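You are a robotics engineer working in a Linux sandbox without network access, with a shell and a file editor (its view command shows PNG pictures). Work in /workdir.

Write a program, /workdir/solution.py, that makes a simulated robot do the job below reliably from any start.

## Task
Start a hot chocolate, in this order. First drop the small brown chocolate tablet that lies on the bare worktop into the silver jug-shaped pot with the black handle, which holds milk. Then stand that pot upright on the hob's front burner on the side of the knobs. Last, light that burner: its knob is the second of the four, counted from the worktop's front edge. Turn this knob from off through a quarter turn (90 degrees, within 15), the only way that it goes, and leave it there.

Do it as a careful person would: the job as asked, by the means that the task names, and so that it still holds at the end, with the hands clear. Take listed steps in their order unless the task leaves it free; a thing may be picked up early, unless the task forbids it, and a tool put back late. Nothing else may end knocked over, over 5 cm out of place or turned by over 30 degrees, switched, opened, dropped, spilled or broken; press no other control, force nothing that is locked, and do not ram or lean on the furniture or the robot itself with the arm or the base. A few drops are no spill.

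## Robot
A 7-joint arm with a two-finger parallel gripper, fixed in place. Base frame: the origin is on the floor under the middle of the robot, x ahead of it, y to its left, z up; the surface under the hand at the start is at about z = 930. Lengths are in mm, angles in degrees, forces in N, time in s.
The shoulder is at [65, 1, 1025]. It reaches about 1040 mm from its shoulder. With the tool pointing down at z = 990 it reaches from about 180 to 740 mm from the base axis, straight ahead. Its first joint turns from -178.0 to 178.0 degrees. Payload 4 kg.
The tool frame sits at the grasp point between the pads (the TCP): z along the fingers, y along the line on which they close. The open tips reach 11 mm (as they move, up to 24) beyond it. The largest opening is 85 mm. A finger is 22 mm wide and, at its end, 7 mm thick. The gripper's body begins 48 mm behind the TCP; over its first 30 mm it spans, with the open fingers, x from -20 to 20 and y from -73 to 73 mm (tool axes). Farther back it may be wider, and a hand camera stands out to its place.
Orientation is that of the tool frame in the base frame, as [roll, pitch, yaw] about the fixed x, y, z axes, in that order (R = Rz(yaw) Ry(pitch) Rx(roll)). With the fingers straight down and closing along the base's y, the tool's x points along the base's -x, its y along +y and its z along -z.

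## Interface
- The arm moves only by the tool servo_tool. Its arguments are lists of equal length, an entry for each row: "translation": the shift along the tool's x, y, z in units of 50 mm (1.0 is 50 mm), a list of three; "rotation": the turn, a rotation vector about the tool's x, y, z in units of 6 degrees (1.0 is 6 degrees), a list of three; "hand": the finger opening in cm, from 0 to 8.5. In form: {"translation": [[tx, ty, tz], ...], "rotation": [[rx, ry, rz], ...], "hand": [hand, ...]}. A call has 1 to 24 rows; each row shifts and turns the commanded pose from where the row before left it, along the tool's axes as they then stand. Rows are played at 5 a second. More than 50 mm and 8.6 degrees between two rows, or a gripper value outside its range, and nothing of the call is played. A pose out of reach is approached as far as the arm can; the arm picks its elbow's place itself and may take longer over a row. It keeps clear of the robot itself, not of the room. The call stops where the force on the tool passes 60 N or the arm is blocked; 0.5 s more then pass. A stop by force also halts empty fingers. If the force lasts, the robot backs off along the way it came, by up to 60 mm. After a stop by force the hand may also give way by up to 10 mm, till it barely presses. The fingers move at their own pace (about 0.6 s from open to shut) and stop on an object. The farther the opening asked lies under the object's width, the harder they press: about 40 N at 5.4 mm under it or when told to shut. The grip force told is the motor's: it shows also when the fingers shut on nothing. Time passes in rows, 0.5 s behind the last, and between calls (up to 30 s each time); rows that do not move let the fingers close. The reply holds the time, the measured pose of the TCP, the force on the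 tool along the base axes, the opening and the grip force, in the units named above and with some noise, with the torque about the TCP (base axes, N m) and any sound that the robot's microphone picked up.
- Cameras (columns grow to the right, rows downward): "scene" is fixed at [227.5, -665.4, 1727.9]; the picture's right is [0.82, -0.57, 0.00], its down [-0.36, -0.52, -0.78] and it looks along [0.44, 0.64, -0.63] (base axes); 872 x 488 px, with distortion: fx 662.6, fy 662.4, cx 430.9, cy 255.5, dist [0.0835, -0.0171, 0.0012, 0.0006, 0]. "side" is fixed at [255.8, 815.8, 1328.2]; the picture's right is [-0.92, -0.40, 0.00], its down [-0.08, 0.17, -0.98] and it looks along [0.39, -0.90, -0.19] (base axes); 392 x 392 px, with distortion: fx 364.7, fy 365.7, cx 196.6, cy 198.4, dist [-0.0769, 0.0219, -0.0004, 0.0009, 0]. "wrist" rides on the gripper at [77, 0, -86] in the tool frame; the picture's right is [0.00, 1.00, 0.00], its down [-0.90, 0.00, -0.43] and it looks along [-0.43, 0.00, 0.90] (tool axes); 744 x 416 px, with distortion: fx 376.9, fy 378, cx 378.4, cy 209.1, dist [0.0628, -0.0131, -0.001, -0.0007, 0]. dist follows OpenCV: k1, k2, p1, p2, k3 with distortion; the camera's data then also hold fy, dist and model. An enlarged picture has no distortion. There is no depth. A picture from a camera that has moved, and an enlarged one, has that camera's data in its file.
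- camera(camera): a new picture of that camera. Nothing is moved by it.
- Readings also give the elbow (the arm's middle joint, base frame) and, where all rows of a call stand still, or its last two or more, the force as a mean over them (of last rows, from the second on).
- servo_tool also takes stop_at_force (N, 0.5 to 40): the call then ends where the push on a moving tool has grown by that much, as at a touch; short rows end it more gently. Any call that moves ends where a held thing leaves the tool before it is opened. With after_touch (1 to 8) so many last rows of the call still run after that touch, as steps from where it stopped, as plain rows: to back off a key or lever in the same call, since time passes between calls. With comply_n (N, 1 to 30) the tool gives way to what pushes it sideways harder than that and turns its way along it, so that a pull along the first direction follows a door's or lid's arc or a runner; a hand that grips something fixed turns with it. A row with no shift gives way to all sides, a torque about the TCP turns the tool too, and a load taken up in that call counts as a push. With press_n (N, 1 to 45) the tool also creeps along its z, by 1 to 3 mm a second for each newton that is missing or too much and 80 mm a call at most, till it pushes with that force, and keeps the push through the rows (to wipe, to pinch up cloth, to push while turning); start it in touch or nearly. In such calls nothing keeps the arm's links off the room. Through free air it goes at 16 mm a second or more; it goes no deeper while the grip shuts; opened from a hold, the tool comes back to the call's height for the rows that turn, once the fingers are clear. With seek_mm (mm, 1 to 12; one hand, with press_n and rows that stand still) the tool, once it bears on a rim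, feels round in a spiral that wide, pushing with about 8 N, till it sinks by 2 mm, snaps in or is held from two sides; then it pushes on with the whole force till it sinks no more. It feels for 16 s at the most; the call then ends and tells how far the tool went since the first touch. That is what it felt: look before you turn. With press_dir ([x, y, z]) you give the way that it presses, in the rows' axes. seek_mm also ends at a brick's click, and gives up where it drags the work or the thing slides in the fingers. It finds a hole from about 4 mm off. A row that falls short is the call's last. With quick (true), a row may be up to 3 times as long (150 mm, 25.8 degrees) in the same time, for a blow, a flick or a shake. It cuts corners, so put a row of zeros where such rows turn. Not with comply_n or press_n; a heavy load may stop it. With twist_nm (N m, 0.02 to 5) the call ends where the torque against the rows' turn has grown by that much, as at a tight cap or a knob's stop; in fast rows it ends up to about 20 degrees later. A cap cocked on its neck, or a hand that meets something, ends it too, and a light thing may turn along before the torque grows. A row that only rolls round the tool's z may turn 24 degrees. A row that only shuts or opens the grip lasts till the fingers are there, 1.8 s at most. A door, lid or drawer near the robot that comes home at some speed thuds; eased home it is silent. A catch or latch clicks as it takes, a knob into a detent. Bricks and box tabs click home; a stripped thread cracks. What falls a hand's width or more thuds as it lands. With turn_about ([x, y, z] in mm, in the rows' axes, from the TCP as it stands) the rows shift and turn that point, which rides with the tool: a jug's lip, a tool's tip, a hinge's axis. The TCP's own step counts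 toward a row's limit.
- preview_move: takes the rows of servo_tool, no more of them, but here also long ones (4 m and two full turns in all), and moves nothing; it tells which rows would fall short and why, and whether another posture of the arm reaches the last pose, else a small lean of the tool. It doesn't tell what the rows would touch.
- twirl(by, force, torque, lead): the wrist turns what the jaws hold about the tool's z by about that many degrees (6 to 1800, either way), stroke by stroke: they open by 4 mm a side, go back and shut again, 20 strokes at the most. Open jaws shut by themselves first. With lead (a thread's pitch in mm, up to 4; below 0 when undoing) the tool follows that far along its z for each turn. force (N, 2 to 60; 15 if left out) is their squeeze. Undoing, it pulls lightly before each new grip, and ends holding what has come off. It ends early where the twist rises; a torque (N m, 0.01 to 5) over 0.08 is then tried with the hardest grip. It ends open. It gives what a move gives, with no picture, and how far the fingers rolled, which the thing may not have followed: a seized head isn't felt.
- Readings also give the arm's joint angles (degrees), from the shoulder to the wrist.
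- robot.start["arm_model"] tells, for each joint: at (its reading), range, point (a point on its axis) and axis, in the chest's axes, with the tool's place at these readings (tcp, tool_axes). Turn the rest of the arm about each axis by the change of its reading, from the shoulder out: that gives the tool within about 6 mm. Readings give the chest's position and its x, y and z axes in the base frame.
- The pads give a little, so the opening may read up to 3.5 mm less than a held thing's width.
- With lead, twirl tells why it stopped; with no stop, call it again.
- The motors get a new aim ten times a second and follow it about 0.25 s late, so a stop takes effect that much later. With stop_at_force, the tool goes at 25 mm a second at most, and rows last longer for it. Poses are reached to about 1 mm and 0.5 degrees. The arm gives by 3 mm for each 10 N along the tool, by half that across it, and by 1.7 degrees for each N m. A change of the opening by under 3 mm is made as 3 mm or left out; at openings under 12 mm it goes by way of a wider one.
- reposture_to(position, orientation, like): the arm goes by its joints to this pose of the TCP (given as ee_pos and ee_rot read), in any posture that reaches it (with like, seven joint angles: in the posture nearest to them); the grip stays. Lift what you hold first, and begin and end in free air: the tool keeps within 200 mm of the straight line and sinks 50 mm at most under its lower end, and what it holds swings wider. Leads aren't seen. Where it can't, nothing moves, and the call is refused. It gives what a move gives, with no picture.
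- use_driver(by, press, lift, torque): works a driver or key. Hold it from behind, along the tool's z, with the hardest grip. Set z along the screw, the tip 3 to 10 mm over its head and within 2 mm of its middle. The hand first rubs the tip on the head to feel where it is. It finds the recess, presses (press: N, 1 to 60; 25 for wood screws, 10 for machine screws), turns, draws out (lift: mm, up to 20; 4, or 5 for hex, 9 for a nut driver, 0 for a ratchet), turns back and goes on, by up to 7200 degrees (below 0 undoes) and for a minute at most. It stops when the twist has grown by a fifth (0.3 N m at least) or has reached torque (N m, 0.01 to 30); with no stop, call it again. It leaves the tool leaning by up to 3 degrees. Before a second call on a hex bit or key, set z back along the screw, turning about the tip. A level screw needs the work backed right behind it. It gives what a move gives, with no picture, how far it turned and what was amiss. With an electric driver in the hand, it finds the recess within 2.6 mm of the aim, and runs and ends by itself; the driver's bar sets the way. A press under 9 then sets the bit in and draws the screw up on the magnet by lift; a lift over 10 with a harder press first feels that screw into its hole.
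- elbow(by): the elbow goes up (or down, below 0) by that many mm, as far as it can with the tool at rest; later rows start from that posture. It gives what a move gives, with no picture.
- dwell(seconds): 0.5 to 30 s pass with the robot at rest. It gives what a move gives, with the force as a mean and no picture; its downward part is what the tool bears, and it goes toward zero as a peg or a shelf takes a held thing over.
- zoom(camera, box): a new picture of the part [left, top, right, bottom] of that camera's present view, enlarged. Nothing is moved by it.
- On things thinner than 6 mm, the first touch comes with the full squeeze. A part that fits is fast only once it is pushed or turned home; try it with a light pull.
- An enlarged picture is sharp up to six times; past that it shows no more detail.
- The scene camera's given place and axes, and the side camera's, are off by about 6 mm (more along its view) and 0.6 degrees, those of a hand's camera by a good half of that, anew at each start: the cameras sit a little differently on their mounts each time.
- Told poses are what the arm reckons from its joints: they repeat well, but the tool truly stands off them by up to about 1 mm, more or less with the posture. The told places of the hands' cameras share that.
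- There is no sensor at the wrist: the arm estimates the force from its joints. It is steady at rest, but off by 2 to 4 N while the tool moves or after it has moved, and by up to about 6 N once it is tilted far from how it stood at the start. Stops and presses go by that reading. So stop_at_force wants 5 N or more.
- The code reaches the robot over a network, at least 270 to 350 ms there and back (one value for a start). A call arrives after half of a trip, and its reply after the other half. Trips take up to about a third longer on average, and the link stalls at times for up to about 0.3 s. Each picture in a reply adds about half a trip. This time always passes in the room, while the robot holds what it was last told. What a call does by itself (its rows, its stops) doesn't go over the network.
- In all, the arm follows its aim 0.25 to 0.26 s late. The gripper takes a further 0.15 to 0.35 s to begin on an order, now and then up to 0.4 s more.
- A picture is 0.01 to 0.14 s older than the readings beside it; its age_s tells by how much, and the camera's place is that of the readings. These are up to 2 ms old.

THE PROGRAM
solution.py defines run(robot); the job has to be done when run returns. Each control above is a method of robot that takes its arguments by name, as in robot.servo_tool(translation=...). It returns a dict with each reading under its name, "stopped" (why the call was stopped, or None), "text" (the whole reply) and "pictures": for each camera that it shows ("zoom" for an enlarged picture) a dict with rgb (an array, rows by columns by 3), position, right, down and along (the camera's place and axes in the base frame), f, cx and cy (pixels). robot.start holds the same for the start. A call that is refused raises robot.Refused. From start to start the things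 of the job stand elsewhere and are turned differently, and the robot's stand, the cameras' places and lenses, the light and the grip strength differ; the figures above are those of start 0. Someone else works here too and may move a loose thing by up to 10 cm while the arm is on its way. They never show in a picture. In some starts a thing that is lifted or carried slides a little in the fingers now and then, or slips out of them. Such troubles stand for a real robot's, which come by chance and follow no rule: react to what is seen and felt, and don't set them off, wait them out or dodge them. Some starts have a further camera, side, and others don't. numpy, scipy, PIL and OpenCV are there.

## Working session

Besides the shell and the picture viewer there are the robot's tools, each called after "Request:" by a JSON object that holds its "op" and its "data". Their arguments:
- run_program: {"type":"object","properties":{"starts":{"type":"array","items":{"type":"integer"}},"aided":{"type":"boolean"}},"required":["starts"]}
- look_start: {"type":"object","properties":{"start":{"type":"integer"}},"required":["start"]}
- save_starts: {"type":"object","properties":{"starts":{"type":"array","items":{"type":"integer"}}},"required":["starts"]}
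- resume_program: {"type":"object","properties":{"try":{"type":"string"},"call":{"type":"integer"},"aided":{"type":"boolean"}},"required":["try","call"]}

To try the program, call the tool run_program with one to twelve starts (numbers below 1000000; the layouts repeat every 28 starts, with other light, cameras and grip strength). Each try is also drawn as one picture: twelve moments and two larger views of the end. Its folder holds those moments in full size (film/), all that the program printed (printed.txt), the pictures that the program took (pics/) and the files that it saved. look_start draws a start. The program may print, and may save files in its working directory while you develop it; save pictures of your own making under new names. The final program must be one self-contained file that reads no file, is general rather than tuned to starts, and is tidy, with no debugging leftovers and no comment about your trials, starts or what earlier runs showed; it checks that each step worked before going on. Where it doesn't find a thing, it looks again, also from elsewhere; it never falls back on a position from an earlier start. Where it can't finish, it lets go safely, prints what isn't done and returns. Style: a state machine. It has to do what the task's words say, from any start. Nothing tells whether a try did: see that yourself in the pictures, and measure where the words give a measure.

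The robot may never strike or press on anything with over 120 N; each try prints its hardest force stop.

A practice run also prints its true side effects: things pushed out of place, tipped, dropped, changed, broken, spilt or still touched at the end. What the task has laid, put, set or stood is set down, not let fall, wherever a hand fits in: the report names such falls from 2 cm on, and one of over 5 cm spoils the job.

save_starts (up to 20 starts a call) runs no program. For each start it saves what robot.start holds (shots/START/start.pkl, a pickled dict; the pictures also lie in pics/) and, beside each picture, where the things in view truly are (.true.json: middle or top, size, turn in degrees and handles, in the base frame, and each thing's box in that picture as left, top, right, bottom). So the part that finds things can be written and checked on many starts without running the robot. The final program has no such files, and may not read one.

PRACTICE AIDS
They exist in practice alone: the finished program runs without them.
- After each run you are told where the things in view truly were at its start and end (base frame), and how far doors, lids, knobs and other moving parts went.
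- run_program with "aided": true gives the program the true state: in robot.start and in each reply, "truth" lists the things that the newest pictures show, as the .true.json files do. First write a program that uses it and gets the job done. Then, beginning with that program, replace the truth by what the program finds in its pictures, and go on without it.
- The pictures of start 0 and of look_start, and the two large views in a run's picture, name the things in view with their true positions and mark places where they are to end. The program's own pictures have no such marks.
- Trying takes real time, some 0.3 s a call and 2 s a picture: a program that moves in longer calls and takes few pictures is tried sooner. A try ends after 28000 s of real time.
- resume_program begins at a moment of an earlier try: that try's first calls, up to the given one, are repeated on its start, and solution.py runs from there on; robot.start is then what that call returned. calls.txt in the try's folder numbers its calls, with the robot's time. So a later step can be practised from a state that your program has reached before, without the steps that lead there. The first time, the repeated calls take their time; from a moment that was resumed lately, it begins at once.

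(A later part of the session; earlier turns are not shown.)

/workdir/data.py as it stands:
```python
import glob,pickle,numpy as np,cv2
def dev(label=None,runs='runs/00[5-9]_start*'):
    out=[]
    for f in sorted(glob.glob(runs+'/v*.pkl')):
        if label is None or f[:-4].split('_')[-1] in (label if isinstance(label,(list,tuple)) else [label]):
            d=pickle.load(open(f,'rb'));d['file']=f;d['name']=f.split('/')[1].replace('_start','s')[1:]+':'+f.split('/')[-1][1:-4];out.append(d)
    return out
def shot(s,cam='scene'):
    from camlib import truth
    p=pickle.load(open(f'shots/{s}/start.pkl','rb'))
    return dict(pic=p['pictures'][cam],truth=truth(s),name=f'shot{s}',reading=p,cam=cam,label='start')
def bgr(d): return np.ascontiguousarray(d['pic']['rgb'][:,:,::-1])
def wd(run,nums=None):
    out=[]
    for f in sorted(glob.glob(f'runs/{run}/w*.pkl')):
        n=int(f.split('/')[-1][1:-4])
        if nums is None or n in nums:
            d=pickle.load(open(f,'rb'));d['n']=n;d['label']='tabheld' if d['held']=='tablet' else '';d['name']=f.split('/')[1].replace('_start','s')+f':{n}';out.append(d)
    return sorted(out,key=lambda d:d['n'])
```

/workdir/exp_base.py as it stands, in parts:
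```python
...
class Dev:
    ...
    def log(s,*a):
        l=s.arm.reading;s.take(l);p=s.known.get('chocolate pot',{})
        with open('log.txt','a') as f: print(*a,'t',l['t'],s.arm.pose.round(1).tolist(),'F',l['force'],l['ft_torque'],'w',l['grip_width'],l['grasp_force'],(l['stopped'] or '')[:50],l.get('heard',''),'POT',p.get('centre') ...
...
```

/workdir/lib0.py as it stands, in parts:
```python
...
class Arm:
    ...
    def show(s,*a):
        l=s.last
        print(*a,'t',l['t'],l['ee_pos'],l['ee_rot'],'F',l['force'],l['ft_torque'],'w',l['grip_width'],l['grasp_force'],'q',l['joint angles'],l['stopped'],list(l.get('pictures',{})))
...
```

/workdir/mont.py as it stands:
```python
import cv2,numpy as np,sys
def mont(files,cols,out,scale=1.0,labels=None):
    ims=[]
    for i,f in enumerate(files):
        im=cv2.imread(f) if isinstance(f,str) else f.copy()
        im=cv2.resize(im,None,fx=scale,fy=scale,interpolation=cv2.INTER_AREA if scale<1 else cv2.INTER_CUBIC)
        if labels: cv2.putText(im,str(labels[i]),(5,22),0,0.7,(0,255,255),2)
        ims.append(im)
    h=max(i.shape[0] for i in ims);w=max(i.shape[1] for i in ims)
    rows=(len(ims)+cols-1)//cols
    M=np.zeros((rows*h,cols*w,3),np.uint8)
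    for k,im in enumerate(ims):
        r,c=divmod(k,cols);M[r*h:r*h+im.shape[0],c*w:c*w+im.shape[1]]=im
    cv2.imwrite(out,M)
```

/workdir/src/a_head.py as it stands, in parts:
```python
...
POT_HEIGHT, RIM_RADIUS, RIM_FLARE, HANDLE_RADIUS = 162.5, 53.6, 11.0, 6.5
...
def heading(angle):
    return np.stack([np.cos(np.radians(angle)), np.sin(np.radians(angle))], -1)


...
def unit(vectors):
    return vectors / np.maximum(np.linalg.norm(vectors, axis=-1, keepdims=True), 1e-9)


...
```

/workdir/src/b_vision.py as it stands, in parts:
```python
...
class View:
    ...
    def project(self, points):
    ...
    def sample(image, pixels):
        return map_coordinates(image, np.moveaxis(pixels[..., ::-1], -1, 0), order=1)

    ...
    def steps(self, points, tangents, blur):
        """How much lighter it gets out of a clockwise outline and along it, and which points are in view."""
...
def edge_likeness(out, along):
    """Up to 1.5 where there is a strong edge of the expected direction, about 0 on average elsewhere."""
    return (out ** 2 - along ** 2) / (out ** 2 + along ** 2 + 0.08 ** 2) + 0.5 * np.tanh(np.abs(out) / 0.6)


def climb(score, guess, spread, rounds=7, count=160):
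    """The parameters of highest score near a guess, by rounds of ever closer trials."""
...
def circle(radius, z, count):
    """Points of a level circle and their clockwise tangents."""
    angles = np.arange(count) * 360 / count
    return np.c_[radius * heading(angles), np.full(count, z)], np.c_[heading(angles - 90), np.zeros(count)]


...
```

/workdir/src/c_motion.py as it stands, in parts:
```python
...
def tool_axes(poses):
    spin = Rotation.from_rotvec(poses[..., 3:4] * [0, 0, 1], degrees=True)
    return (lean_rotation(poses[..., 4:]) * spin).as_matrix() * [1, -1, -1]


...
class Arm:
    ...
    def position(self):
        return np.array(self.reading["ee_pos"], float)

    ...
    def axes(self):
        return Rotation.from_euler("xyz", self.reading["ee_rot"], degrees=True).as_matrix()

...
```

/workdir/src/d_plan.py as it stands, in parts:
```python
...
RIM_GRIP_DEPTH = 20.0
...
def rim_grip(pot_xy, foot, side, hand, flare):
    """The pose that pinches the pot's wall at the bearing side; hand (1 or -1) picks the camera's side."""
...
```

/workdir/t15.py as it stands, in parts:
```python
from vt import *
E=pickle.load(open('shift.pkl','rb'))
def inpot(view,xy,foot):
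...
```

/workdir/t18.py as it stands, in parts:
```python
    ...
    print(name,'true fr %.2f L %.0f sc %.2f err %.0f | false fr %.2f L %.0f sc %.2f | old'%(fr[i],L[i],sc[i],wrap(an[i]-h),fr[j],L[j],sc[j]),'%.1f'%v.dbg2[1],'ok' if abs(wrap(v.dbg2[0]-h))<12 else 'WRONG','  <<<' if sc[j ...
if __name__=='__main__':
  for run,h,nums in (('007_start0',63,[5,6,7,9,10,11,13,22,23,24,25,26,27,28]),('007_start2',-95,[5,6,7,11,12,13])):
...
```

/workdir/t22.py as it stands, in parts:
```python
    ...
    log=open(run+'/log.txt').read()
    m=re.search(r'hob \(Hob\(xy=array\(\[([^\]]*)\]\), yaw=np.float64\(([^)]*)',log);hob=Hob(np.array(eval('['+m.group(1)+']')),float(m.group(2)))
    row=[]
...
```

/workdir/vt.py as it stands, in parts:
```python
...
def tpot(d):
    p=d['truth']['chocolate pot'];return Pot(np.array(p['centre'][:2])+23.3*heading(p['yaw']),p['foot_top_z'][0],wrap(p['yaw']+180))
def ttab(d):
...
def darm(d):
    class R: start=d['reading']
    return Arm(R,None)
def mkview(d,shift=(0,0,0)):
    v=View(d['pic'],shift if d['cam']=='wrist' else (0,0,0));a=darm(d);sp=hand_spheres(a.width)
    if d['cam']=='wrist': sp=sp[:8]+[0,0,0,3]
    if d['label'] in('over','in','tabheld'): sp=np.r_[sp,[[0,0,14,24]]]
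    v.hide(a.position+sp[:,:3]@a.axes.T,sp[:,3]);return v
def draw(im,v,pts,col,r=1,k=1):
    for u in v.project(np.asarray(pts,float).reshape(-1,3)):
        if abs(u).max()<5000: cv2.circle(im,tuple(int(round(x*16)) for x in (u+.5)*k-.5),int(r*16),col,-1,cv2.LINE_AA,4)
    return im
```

View /workdir/v/show.png

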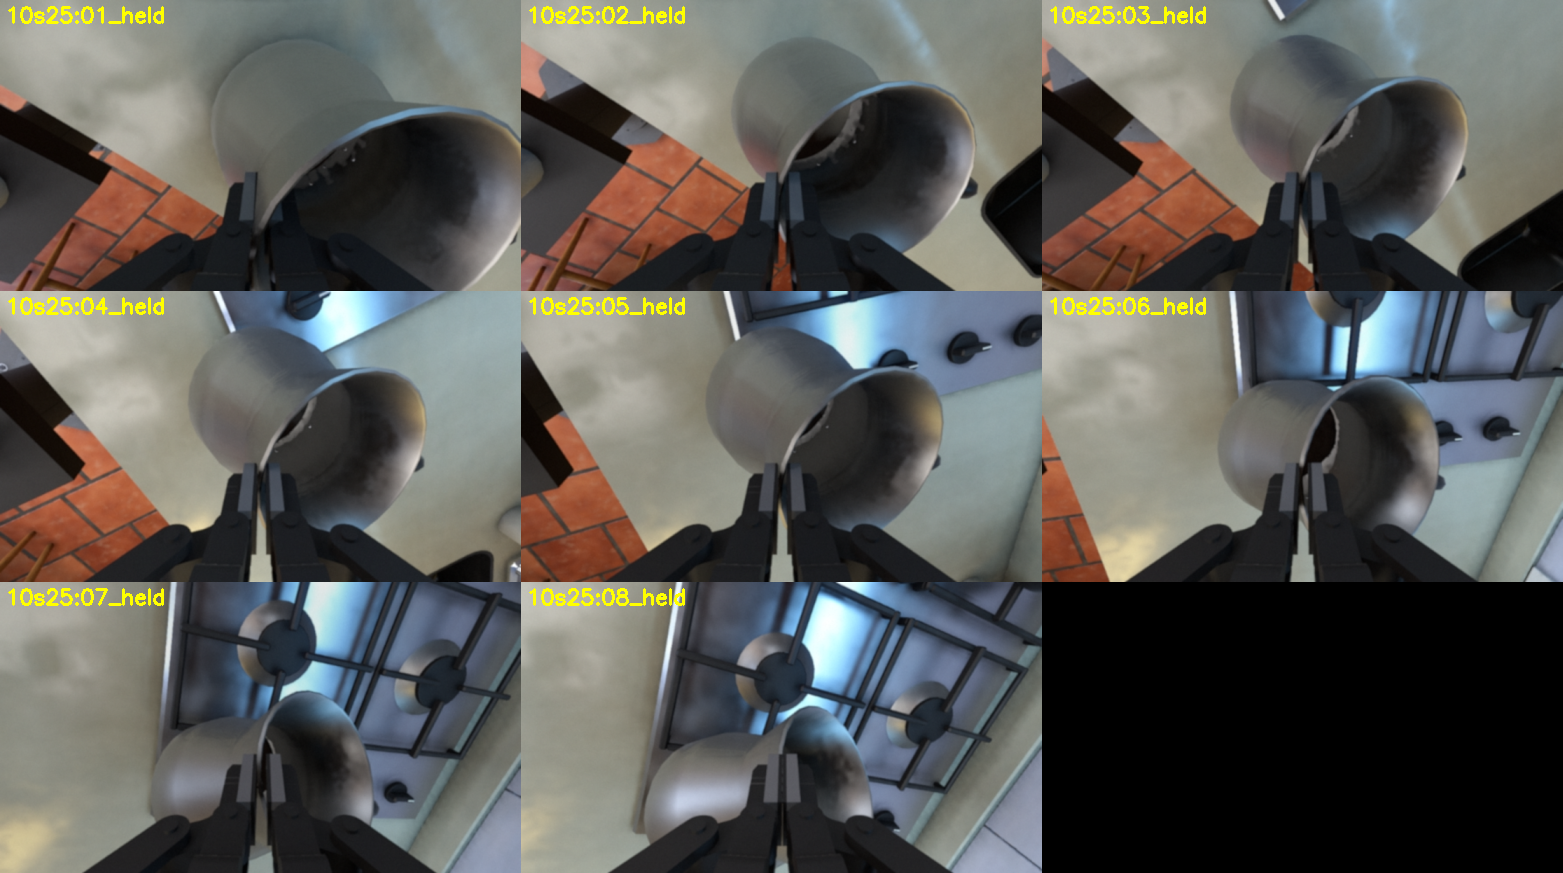

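```bash
cd /workdir && cat > hp.py <<'E'
from vt import *
def held_points(points, pinch, axes, trials):
    """points (n,3) or (h,n,3) of the pot as gripped, moved by each trial (shift, turn in tool axes)"""
    turn = Rotation.from_rotvec(trials[:, 3:] @ axes.T, degrees=True).as_matrix()
    return turn, pinch + trials[:, :3] @ axes.T
def pot_parts(view, origin, frames, blur, full=False):
    """origin (h,3): middle of the pot's foot; frames (h,3,3)"""
    def place(points): return origin[:,None]+np.einsum('hij,nj->hni',frames,points)
    res=[];P=[]
    for radius in (RI,RO):
        ring,tan=circle(radius,POT_HEIGHT,60)
        pts=place(ring);out,along,seen=view.steps(pts,np.einsum('hij,nj->hni',frames,tan),blur)
        e=edge_likeness(np.maximum(out,0) if radius==RI else out,along)
        res.append(e.sum(1)/np.maximum(seen.sum(1),30));P.append(pts[seen])
    # belly as a sphere
    c=origin+frames[:,:,2]*BZ;s=c-view.position;d=np.linalg.norm(s,axis=1,keepdims=True);s/=d
    u=unit(-frames[:,:,2]+s*np.sum(frames[:,:,2]*s,1,keepdims=True));w=np.cross(s,u)
    ca,sa=heading(np.linspace(-75,75,24)).T
    rad=ca[None,:,None]*u[:,None]+sa[None,:,None]*w[:,None];tan=-sa[None,:,None]*u[:,None]+ca[None,:,None]*w[:,None]
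    pts=(c-s*BR**2/d)[:,None]+rad*(BR*np.sqrt(1-(BR/d)**2))[:,None]
    out,along,seen=view.steps(pts,tan,blur);res.append(edge_likeness(out,along).sum(1)/np.maximum(seen.sum(1),18));P.append(pts[seen])
    return (np.array(res),P) if full else np.array(res)
RI,RO,BZ,BR=51.,55.,48.,63.
def fit(view,tcp,axes,foot0,frame0,full=False):
    """foot0, frame0: the pot's foot and axes in the tool frame as gripped"""
    pivot=np.array([0,0,15.])
    def pose(t):
        R=Rotation.from_rotvec(t[:,3:],degrees=True).as_matrix()
        o=pivot+np.einsum('hij,hj->hi',R,foot0+t[:,:3]-pivot)
        return tcp+o@axes.T,axes@R@frame0
    SP=np.array([4,1.5,1e3,4,12,6.])
    def score(t,blur):
        r=pot_parts(view,*pose(t),blur)
        return r[0]+r[1]+.6*r[2]-.02*np.sum((t/SP)**2,1)
    fits=[]
    for s in (0,12,24,36):
        b=climb(lambda t:score(t,5.),[0,0,s,0,0,0],[2,1,6,2,6,3],5,200)
        b=climb(lambda t:score(t,2.),b,[1,.5,2,1,2,1.5],5,120)
        fits.append((score(b[None],2.)[0],b))
    fits.sort(key=lambda f:-f[0])
    o,f=pose(fits[0][1][None])
    return fits,o[0],f[0],pot_parts(view,o,f,2.,True)
def nominal(d,depth):
    a=darm(d);hand=1 if (tpot(d).xy-a.position[:2])@a.axes[:2,1]<0 else -1
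    for hand in (1,-1):
        g=rim_grip(np.array([500.,0]),0.,180,hand,RIM_FLARE)[0];g[2]+=RIM_GRIP_DEPTH-depth;g[0]-=(RIM_GRIP_DEPTH-depth)*.19
        A=tool_axes(g);foot=(np.array([500.,0,0])-g[:3])@A
        if foot[1]*((tpot(d).xy-a.position[:2])@a.axes[:2,1])>0: return foot,A.T
if __name__=='__main__':
  shifts=pickle.load(open('shift.pkl','rb'));print(shifts)
  ims=[];lab=[]
  for d in dev(runs='runs/010_*')+dev(['gripped','lifted','carried']):
    s=int(d['file'].split('start')[1].split('/')[0])
    sh=wd('009_start25',[9])[0]['shift'] if s==25 else shifts.get(s,np.zeros(3)) if isinstance(shifts,dict) else 0
    v=mkview(d,sh);a=darm(d);t0=time.time()
    if d['label']=='gripped' or d['name'].endswith('01_held'): foot0,frame0=nominal(d,20 if s==25 else 12)
    fits,o,f,(r,P)=fit(v,a.position,a.axes,foot0,frame0)
    T=d['truth']['chocolate pot'];tilt=np.degrees(np.arccos(f[2,2]))
    print(d['name'],'sc %.2f'%fits[0][0],np.round(r[:,0],2).tolist(),fits[0][1],'mid z err %.1f tilt %.0f/%.0f'%((o+83*f[:,2])[2]-T['centre'][2],tilt,T['tilt']),'xy err',(o+83*f[:,2])[:2]-tpot(d).xy,'others',[(round(x[0],2),round(x[1][2])) for x in fits[1:]],'%.1fs'%(time.time()-t0),flush=True)
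    im=bgr(d)
    for p,c in zip(P,((0,0,255),(0,255,0),(255,0,0))): draw(im,v,p,c,1.5)
    ims.append(im);lab.append(d['name'])
  mont(ims[:6]+ims[8::4],3,'v/show.png',.7,lab[:6]+lab[8::4])
E
python hp.py 2>&1 | sed 's/np.float64//g'
```

```text
{'05s1': array([-2.1,  0.7, -2.6]), '05s3': array([-3.4, -2. , -3. ]), '05s6': array([ 0.9, -1.9, -2.3]), '05s7': array([1.3, 4.5, 2.8]), '06s1': array([-2.1,  0.7, -2.6]), '06s10': array([-1.1, -0.5, -7.2]), '06s11': array([-0.1,  4.3, -2.1]), '06s2': array([-4.1, -0. ,  1.9]), '06s4': array([3.6, 1.5, 0.7]), '06s5': array([ 1.4, -1.8,  1.2]), '06s8': array([ 0. , -1. ,  2.8]), '06s9': array([ 3.3, -3.7, -2.5])}
10s25:01_held sc 1.45 [0.78, 0.54, 0.28] [-0.8 -1.5 -2.2 -0.5  1.6 -2.3] mid z err 2.4 tilt 1/0 xy err [3.7 2. ] others [((1.36), 14), ((1.33), 16), ((1.31), 16)] 0.4s
10s25:02_held sc 1.80 [0.78, 0.61, 0.8] [-0.8  1.1 44.   6.   1.6  4.4] mid z err -11.6 tilt 4/1 xy err [1.8 0.4] others [((1.8), 44), ((1.76), 30), ((0.6), 0)] 0.4s
10s25:03_held sc 1.56 [0.68, 0.64, 0.82] [-0.9  0.8 40.9 14.1  2.1  2.2] mid z err -0.8 tilt 11/9 xy err [1.1 2.7] others [((1.53), 45), ((0.77), 23), ((0.62), -1)] 0.4s
10s25:04_held sc 1.40 [0.83, 0.62, 0.27] [ 2.5  1.5 43.9 11.3  5.   5.8] mid z err -1.4 tilt 10/9 xy err [8.8 7. ] others [((1.34), 53), ((0.82), 34), ((0.7), 11)] 0.4s
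10s25:05_held sc 1.41 [0.87, 0.56, 0.33] [-0.7  2.2 44.5 11.2  8.4  3.5] mid z err -1.0 tilt 12/11 xy err [ 9.7 12.8] others [((1.14), 47), ((0.79), 6), ((0.72), 8)] 0.4s
10s25:06_held sc 0.85 [0.42, 0.33, 0.4] [  0.9   1.   28.2  -6.5 -21.1  -5.4] mid z err 37.1 tilt 24/24 xy err [34.2 10. ] others [((0.83), 24), ((0.63), 44), ((0.56), 11)] 0.4s
10s25:07_held sc 0.85 [0.18, 0.52, 0.33] [ 2.6 -0.8 42.1 -3.9  0.6 -3.5] mid z err 5.9 tilt 7/45 xy err [37.1 80.7] others [((0.76), 42), ((0.65), 36), ((0.58), 18)] 0.4s
10s25:08_held sc 0.88 [0.24, 0.39, 0.58] [  0.1  -1.   27.8   0.4   7.5 -12.1] mid z err 16.9 tilt 6/54 xy err [ 23.6 113.9] others [((0.86), 44), ((0.85), 18), ((0.79), 18)] 0.4s
05s3:12_gripped sc 1.57 [0.89, 0.69, 0.24] [-3.5  2.4 16.8 -5.3 -1.5 -8.6] mid z err -20.5 tilt 5/0 xy err [-3.5  7.2] others [((1.56), 17), ((1.56), 9), ((1.39), 28)] 0.4s
05s3:13_lifted sc 1.68 [0.91, 0.64, 0.5] [-6.9 -0.9 22.1 -7.4  3.1 -8.2] mid z err -26.3 tilt 7/1 xy err [0.  3.7] others [((1.57), 22), ((1.47), 11), ((1.47), 10)] 0.4s
05s3:14_carried sc 1.79 [0.95, 0.7, 0.56] [-6.9  0.  23.4 -7.7  3.8 -9.7] mid z err -27.0 tilt 7/1 xy err [-0.8  2.8] others [((1.73), 26), ((1.5), 8), ((1.44), 15)] 0.4s
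05s6:12_gripped sc 1.64 [0.85, 0.69, 0.23] [-1.3  0.3 18.2  2.3  6.6  6.4] mid z err -18.7 tilt 8/0 xy err [ 4.1 -3.5] others [((1.59), 15), ((1.57), 17), ((1.56), 19)] 0.4s
05s6:13_lifted sc 1.99 [0.92, 0.7, 0.77] [-0.2  1.2 18.8  5.4  2.   9.4] mid z err -20.7 tilt 5/1 xy err [-2.5 -3.1] others [((1.92), 19), ((1.89), 17), ((1.65), 10)] 0.4s
05s6:14_carried sc 2.01 [0.81, 0.78, 0.91] [-7.7 -1.  14.5  5.1  3.3  0.6] mid z err -18.0 tilt 4/2 xy err [-1.9 -3.8] others [((1.95), 16), ((1.92), 3), ((1.78), -2)] 0.4s
05s7:12_gripped sc 1.73 [0.81, 0.65, 0.57] [-5.1 -1.2 13.6 -4.4  3.9  0.5] mid z err -16.3 tilt 5/0 xy err [ 0.1 -3.1] others [((1.67), 14), ((1.63), 16), ((1.59), 9)] 0.4s
05s7:13_lifted sc 1.78 [0.57, 0.81, 0.82] [-3.7  1.9 -4.5 -2.2  3.7  7.8] mid z err 4.9 tilt 2/1 xy err [-3.1 -6.8] others [((1.77), 14), ((1.74), 18), ((1.71), 14)] 0.4s
05s7:14_carried sc 2.13 [0.91, 0.79, 0.9] [-2.4 -2.2 20.  -5.8  4.8 -3.6] mid z err -18.2 tilt 7/3 xy err [ 2.4 -3.3] others [((2.13), 21), ((2.02), 20), ((1.93), 1)] 0.4s
06s10:12_gripped sc 1.87 [0.74, 1.09, 0.12] [-1.8  1.8  9.4  1.1 -1.4  0.9] mid z err -7.5 tilt 2/0 xy err [1.5 5.7] others [((1.83), 9), ((1.75), 23), ((1.72), 23)] 0.4s
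06s10:13_lifted sc 1.98 [0.8, 0.71, 0.87] [-4.3  0.6 23.4 -5.1  1.8 -2.4] mid z err -25.7 tilt 4/1 xy err [-0.4  3.6] others [((1.95), 26), ((1.95), 23), ((1.95), 23)] 0.4s
06s10:14_carried sc 2.22 [0.94, 0.84, 0.82] [-2.1  0.6 34.3 -5.   2.  -5.9] mid z err -25.1 tilt 3/2 xy err [-0.8  4.7] others [((2.2), 33), ((2.13), 32), ((1.83), 15)] 0.4s
06s2:12_gripped sc 1.54 [0.76, 0.67, 0.35] [-1.4  2.7 11.4  4.4  5.7  2.5] mid z err -13.7 tilt 7/0 xy err [ 5.6 -0.3] others [((1.5), 10), ((1.49), 11), ((1.49), 9)] 0.4s
06s2:13_lifted sc 1.96 [0.75, 0.63, 0.99] [ 1.2 -0.8 -6.2  0.6  0.6 -0.9] mid z err 6.2 tilt 2/1 xy err [3.6 0.3] others [((1.66), 10), ((1.63), 10), ((1.62), 9)] 0.4s
06s2:14_carried sc 2.08 [0.77, 0.73, 1.0] [-2.   0.1 -6.   1.5  1.  -3.3] mid z err 5.2 tilt 2/2 xy err [-0.5  3.3] others [((1.66), 11), ((1.58), 8), ((1.05), 28)] 0.4s
06s4:12_gripped sc 1.70 [0.68, 0.74, 0.57] [-4.9 -0.8 16.8 -3.8  3.4 -2.4] mid z err -18.3 tilt 5/0 xy err [2.3 1.1] others [((1.7), 16), ((1.68), 17), ((1.67), 14)] 0.4s
06s4:13_lifted sc 1.85 [0.62, 0.83, 0.68] [ 0.5 -0.1 -1.6 -1.6  1.   3.4] mid z err 3.1 tilt 1/0 xy err [ 0.5 -4.2] others [((1.82), 17), ((1.81), 18), ((1.78), 17)] 0.4s
06s4:14_carried sc 2.08 [0.89, 0.77, 0.86] [-2.4 -2.5 31.1 -4.9  2.1  0.3] mid z err -15.6 tilt 3/1 xy err [3.  0.8] others [((2.0), 31), ((1.95), 30), ((1.8), 17)] 0.4s
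06s5:12_gripped sc 1.65 [0.74, 0.75, 0.32] [-1.3  1.1 -2.8  0.2 -0.2  3. ] mid z err 3.7 tilt 1/0 xy err [0.9 1. ] others [((1.6), 9), ((1.59), 11), ((1.53), 14)] 0.5s
06s5:13_lifted sc 1.96 [0.5, 1.05, 0.97] [-1.8  4.3 -5.9 -0.9  2.4  3.8] mid z err 6.5 tilt 2/1 xy err [-1.8 -3. ] others [((1.88), -3), ((1.82), 13), ((1.81), 12)] 0.5s
06s5:14_carried sc 2.08 [0.87, 0.63, 1.06] [-2.1 -1.4 11.4 -5.5  2.8 -1.8] mid z err -12.8 tilt 4/2 xy err [1.  1.2] others [((2.08), 12), ((2.08), 12), ((2.07), 12)] 0.4s
06s8:12_gripped sc 1.68 [0.81, 0.7, 0.36] [-1.6  0.9 14.5 -3.6  5.2  2.9] mid z err -16.8 tilt 6/1 xy err [ 4.1 -2.4] others [((1.66), 16), ((1.6), 6), ((1.58), 5)] 0.5s
06s8:13_lifted sc 2.25 [0.53, 1.28, 0.91] [ 3.5  2.7 -6.9 -3.8  0.3  3. ] mid z err 4.6 tilt 1/2 xy err [ 0.6 -4.8] others [((2.09), -4), ((1.74), 13), ((1.69), 13)] 0.5s
06s8:14_carried sc 2.13 [0.84, 0.72, 1.06] [ 0.3  1.  11.6 -6.6  1.6  1.3] mid z err -14.9 tilt 3/2 xy err [-1.1 -1.3] others [((2.1), 12), ((2.09), 12), ((2.09), 12)] 0.5s
```

View /workdir/v/show.png

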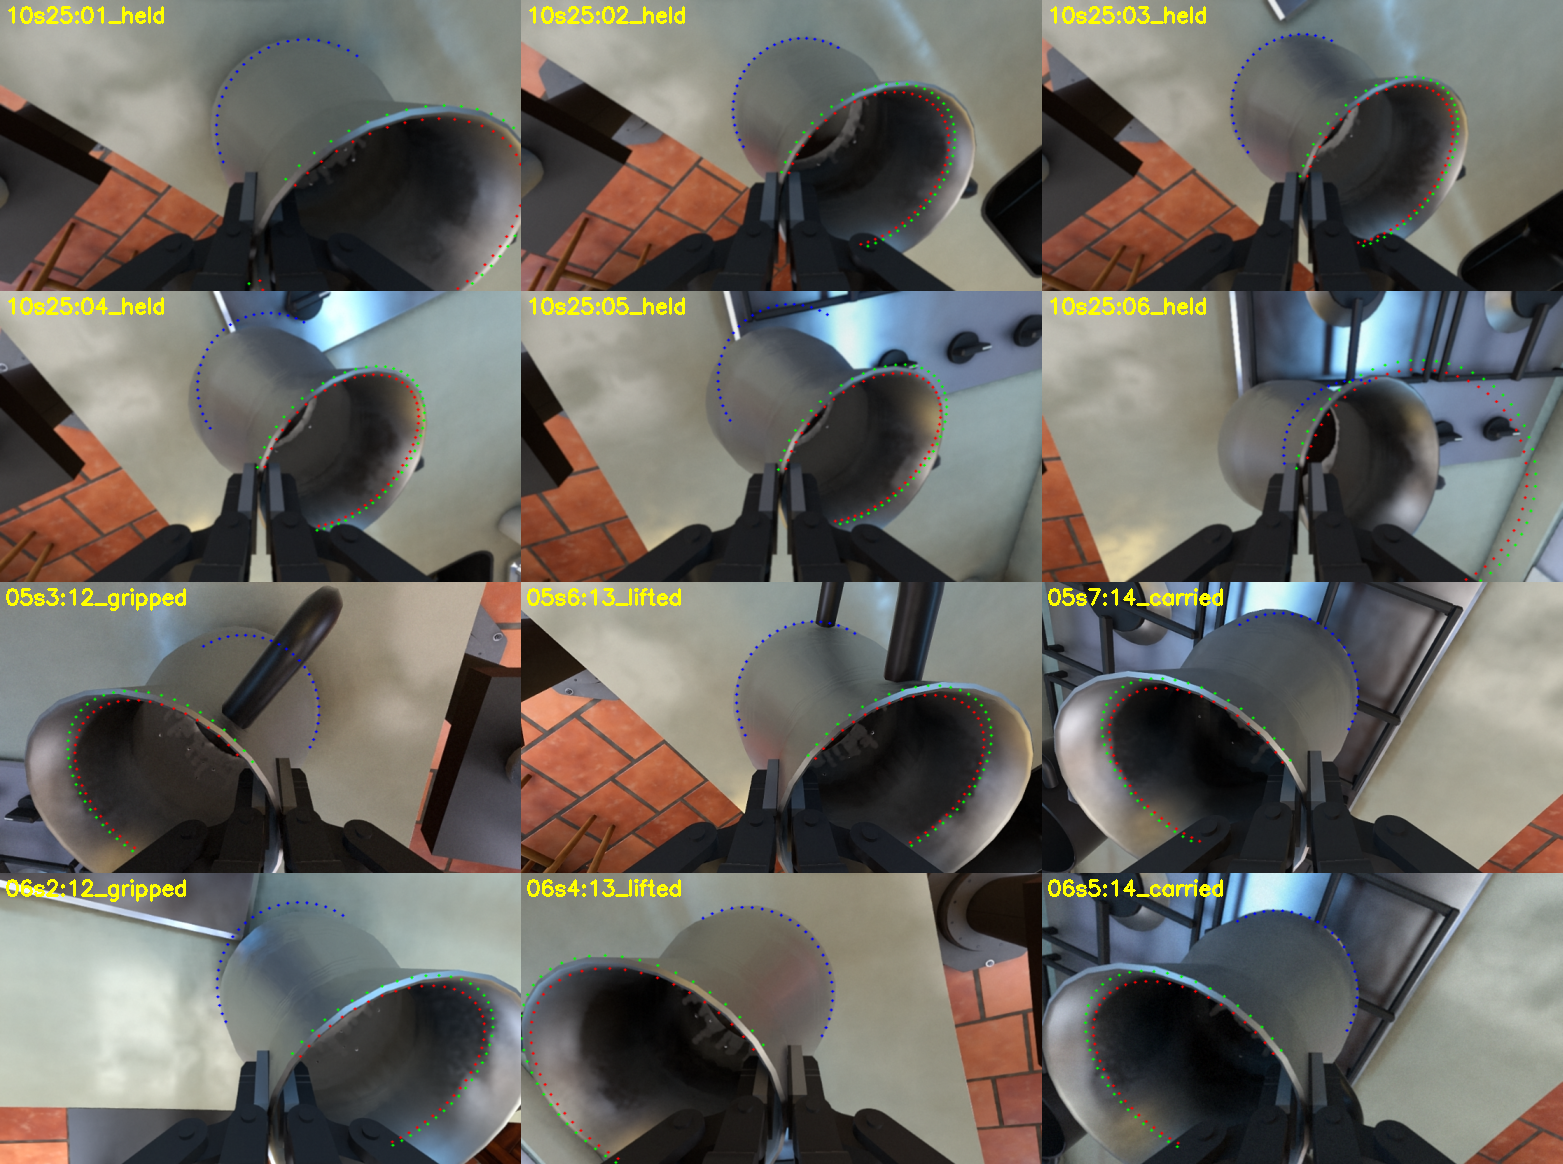

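```bash
cd /workdir && cat > hp2.py <<'E'
from vt import *
from hp import nominal
import sys
RI,RO,BZ,BR=51.5,54.5,48.,63.
def field(view,HP=4,EPS=0.02):
    shade=cv2.GaussianBlur(np.log(view.rgb+20),(0,0),1.2)
    gy,gx=np.gradient(shade-cv2.GaussianBlur(shade,(0,0),HP),axis=(0,1))
    z=((gx+1j*gy)**2).mean(2)
    return z/(np.abs(z)+EPS**2)*view.clear
def along(view,F,pts,tan):
    px=view.project(pts);t=unit(view.project(pts+.1*tan)-px);t=(t[...,0]+1j*t[...,1])**2
    seen=view.sample(view.clear,px)>.99
    return -(view.sample(F[0],px)*t.real+view.sample(F[1],px)*t.imag)*seen,seen
def pot_parts(view,F,origin,frames,full=False):
    res=[];P=[]
    for radius in (RI,RO):
        ring,tan=circle(radius,POT_HEIGHT,72)
        pts=origin[:,None]+np.einsum('hij,nj->hni',frames,ring);e,seen=along(view,F,pts,np.einsum('hij,nj->hni',frames,tan))
        res.append(e.sum(1)/np.maximum(seen.sum(1),36));P.append(pts[seen])
    c=origin+frames[:,:,2]*BZ;s=c-view.position;d=np.linalg.norm(s,axis=1,keepdims=True);s/=d
    u=unit(-frames[:,:,2]+s*np.sum(frames[:,:,2]*s,1,keepdims=True));w=np.cross(s,u)
    ca,sa=heading(np.linspace(-80,80,24)).T
    rad=ca[None,:,None]*u[:,None]+sa[None,:,None]*w[:,None];tan=-sa[None,:,None]*u[:,None]+ca[None,:,None]*w[:,None]
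    pts=(c-s*BR**2/d)[:,None]+rad*(BR*np.sqrt(1-(BR/d)**2))[:,None]
    e,seen=along(view,F,pts,tan);res.append(e.sum(1)/np.maximum(seen.sum(1),18));P.append(pts[seen])
    return (np.array(res),P) if full else np.array(res)
def fit(view,tcp,axes,foot0,frame0,**kw):
    pivot=np.array([0,0,15.]);z=field(view,**kw)
    Fs={b:[cv2.GaussianBlur(p.astype(np.float32),(0,0),b)*np.sqrt(b) for p in (z.real,z.imag)] for b in (5.,1.5)}
    def pose(t):
        R=Rotation.from_rotvec(t[:,3:],degrees=True).as_matrix()
        o=pivot+np.einsum('hij,hj->hi',R,foot0+t[:,:3]-pivot)
        return tcp+o@axes.T,axes@R@frame0
    SP=np.array([4,2,1e3,5,12,7.])
    def score(t,blur):
        r=pot_parts(view,Fs[blur],*pose(t))
        return r[0]+r[1]+.6*r[2]-.012*np.sum((t/SP)**2,1)
    fits=[]
    for s in (0,12,24,36):
        b=climb(lambda t:score(t,5.),[0,0,s,0,0,0],[2,1,6,2,5,4],6,250)
        b=climb(lambda t:score(t,1.5),b,[1,.5,2,1,2,1.5],6,120)
        fits.append((score(b[None],1.5)[0],b))
    fits.sort(key=lambda f:-f[0])
    o,f=pose(fits[0][1][None])
    return fits,o[0],f[0],pot_parts(view,Fs[1.5],o,f,True),z
if __name__=='__main__':
  shifts=pickle.load(open('shift.pkl','rb'));kw=eval('dict(%s)'%(sys.argv[1] if len(sys.argv)>1 else ''))
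  ims=[];lab=[]
  for d in dev(runs='runs/010_*')+dev(['gripped','lifted','carried']):
    s=int(d['file'].split('start')[1].split('/')[0])
    sh=wd('009_start25',[9])[0]['shift'] if s==25 else shifts[d['name'].split(':')[0]]
    v=mkview(d,sh);a=darm(d);t0=time.time()
    if d['label']=='gripped' or d['name'].endswith('01_held'): foot0,frame0=nominal(d,20 if s==25 else 12)
    fits,o,f,(r,P),z=fit(v,a.position,a.axes,foot0,frame0,**kw)
    T=d['truth']['chocolate pot'];tilt=np.degrees(np.arccos(f[2,2]))
    print(d['name'],'%.2f'%fits[0][0],np.round(r[:,0],2).tolist(),fits[0][1].round(),'zerr %.1f tilt %.0f/%.0f'%((o+83*f[:,2])[2]-T['centre'][2],tilt,T['tilt']),((o+83*f[:,2])[:2]-tpot(d).xy).round(),[(round(x[0],2),round(x[1][2])) for x in fits[1:] if abs(x[1][2]-fits[0][1][2])>6][:1],flush=True)
    im=bgr(d) if len(ims)%8 else cv2.cvtColor((np.abs(z)*255).astype(np.uint8),cv2.COLOR_GRAY2BGR)
    for p,c in zip(P,((0,0,255),(0,255,0),(255,0,0))): draw(im,v,p,c,1.5)
    ims.append(im);lab.append(d['name'])
  mont(ims[:3]+ims[8::4],3,'v/show.png',.7,lab[:3]+lab[8::4])
E
python hp2.py 2>&1 | sed 's/np.float64//g'
```

```text
10s25:01_held 1.17 [0.58, 0.42, 0.32] [ 2. -3. -6.  1.  1. -0.] zerr 4.8 tilt 1/0 [2. 5.] [((1.08), 5)]
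10s25:02_held 1.39 [0.67, 0.61, 0.22] [-1. -2. 28.  4.  1. -2.] zerr 5.4 tilt 2/1 [1. 4.] []
10s25:03_held 1.15 [0.54, 0.59, 0.18] [ 0. -1. 34. 12.  0.  1.] zerr 6.9 tilt 9/9 [1. 1.] [((0.73), 48)]
10s25:04_held 1.08 [0.46, 0.55, 0.24] [ 2. -1. 33. 13.  0.  2.] zerr 7.8 tilt 10/9 [1. 2.] [((0.94), 53)]
10s25:05_held 1.06 [0.56, 0.51, 0.17] [ 3.  2. 35. 14. -1.  4.] zerr 6.1 tilt 11/11 [3. 1.] [((1.03), 45)]
10s25:06_held 1.18 [0.59, 0.64, 0.28] [  3.   1.  37.  19. -19.   3.] zerr 6.7 tilt 25/24 [-1.  2.] [((0.62), 18)]
10s25:07_held 0.76 [0.35, 0.37, 0.11] [ 0. -1. 67. -1.  2.  9.] zerr -21.5 tilt 6/45 [42. 74.] [((0.73), 39)]
10s25:08_held 0.83 [0.33, 0.32, 0.39] [  2.   2.  45.  -4.   6. -11.] zerr 6.0 tilt 9/54 [ 37. 120.] [((0.76), 35)]
05s3:12_gripped 1.18 [0.6, 0.6, 0.07] [-4.  4. -2.  0.  0.  5.] zerr 2.2 tilt 1/0 [-1. -2.] [((1.18), 6)]
05s3:13_lifted 1.29 [0.56, 0.72, 0.02] [-3. -1.  5.  0. -1. -2.] zerr -2.7 tilt 3/1 [7. 2.] []
05s3:14_carried 1.68 [0.69, 0.75, 0.49] [-1.  4. -4. -3.  0.  0.] zerr 3.4 tilt 0/1 [-3. -3.] []
05s6:12_gripped 1.41 [0.58, 0.72, 0.21] [ 2. -2. -3.  1. -1.  2.] zerr 2.8 tilt 0/0 [-0. -0.] [((0.93), 12)]
05s6:13_lifted 1.70 [0.83, 0.79, 0.14] [ 3.  0.  4. -1. -1.  3.] zerr -0.7 tilt 3/1 [ 0. -6.] []
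05s6:14_carried 1.65 [0.74, 0.62, 0.59] [-1. -4. -5.  1.  2. -5.] zerr 4.4 tilt 2/2 [-0.  3.] [((1.0), 13)]
05s7:12_gripped 1.30 [0.51, 0.67, 0.24] [-1.  3. -5. -1.  0. -1.] zerr 4.5 tilt 1/0 [-3. -1.] [((1.17), 2)]
05s7:13_lifted 1.36 [0.56, 0.57, 0.47] [-2.  4. -5. -2.  2. -1.] zerr 5.2 tilt 2/1 [-4. -2.] [((1.13), 2)]
05s7:14_carried 1.76 [0.7, 0.71, 0.62] [-1.  3.  0. -2.  2. -0.] zerr 3.5 tilt 3/3 [-2. -3.] []
06s10:12_gripped 1.39 [0.63, 0.75, 0.02] [-0.  0.  4.  2. -2.  3.] zerr -1.3 tilt 3/0 [4. 4.] [((0.81), 14)]
06s10:13_lifted 1.59 [0.75, 0.61, 0.46] [ 2.  3. -4. -3.  1.  5.] zerr 3.5 tilt 1/1 [-0. -6.] [((1.36), 5)]
06s10:14_carried 1.71 [0.74, 0.62, 0.62] [-0.  3.  7. -2.  2.  6.] zerr 4.2 tilt 1/2 [-1. -3.] []
06s2:12_gripped 1.21 [0.5, 0.64, 0.14] [-3. -1. -2.  1. -1. -3.] zerr 1.9 tilt 2/0 [-1.  0.] [((1.15), 8)]
06s2:13_lifted 1.44 [0.65, 0.48, 0.57] [ 3. -3. -5.  2. -0.  1.] zerr 3.5 tilt 0/1 [3. 3.] [((1.27), 6)]
06s2:14_carried 1.32 [0.41, 0.52, 0.66] [-0. -1. -5.  3.  1. -0.] zerr 2.6 tilt 1/2 [-2.  2.] [((0.92), 15)]
06s4:12_gripped 1.31 [0.45, 0.68, 0.44] [-1.  5. -4. -1.  2.  5.] zerr 3.8 tilt 1/0 [-5. -2.] [((1.15), 6)]
06s4:13_lifted 1.12 [0.57, 0.48, 0.12] [-1.  0.  3.  1. -0.  2.] zerr 0.3 tilt 3/0 [ 5. -2.] []
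06s4:14_carried 1.74 [0.63, 0.8, 0.6] [-2.  3. 14. -2.  0.  6.] zerr 2.7 tilt 1/1 [-2. -2.] []
06s5:12_gripped 1.26 [0.68, 0.5, 0.17] [-0.  2. -3. -1.  1.  5.] zerr 3.1 tilt 1/0 [ 1. -3.] [((1.15), 6)]
06s5:13_lifted 1.55 [0.77, 0.54, 0.45] [ 2.  3. -5. -3.  1.  4.] zerr 4.6 tilt 0/1 [-0. -5.] []
06s5:14_carried 1.80 [0.68, 0.75, 0.69] [ 0.  3. -5. -2.  1.  6.] zerr 4.6 tilt 1/2 [-2. -5.] [((1.01), 16)]
06s8:12_gripped 1.23 [0.65, 0.6, 0.02] [ 2.  3. -1.  1. -1.  5.] zerr 0.7 tilt 2/1 [ 2. -1.] [((0.73), 14)]
06s8:13_lifted 1.52 [0.7, 0.62, 0.52] [-3.  4. -5. -3.  2. 15.] zerr 3.0 tilt 1/2 [ 1. -6.] [((1.38), 2)]
06s8:14_carried 1.82 [0.72, 0.76, 0.68] [ 5.  3. -4. -3. -1.  4.] zerr 3.0 tilt 2/2 [-1. -5.] [((1.05), 16)]
```

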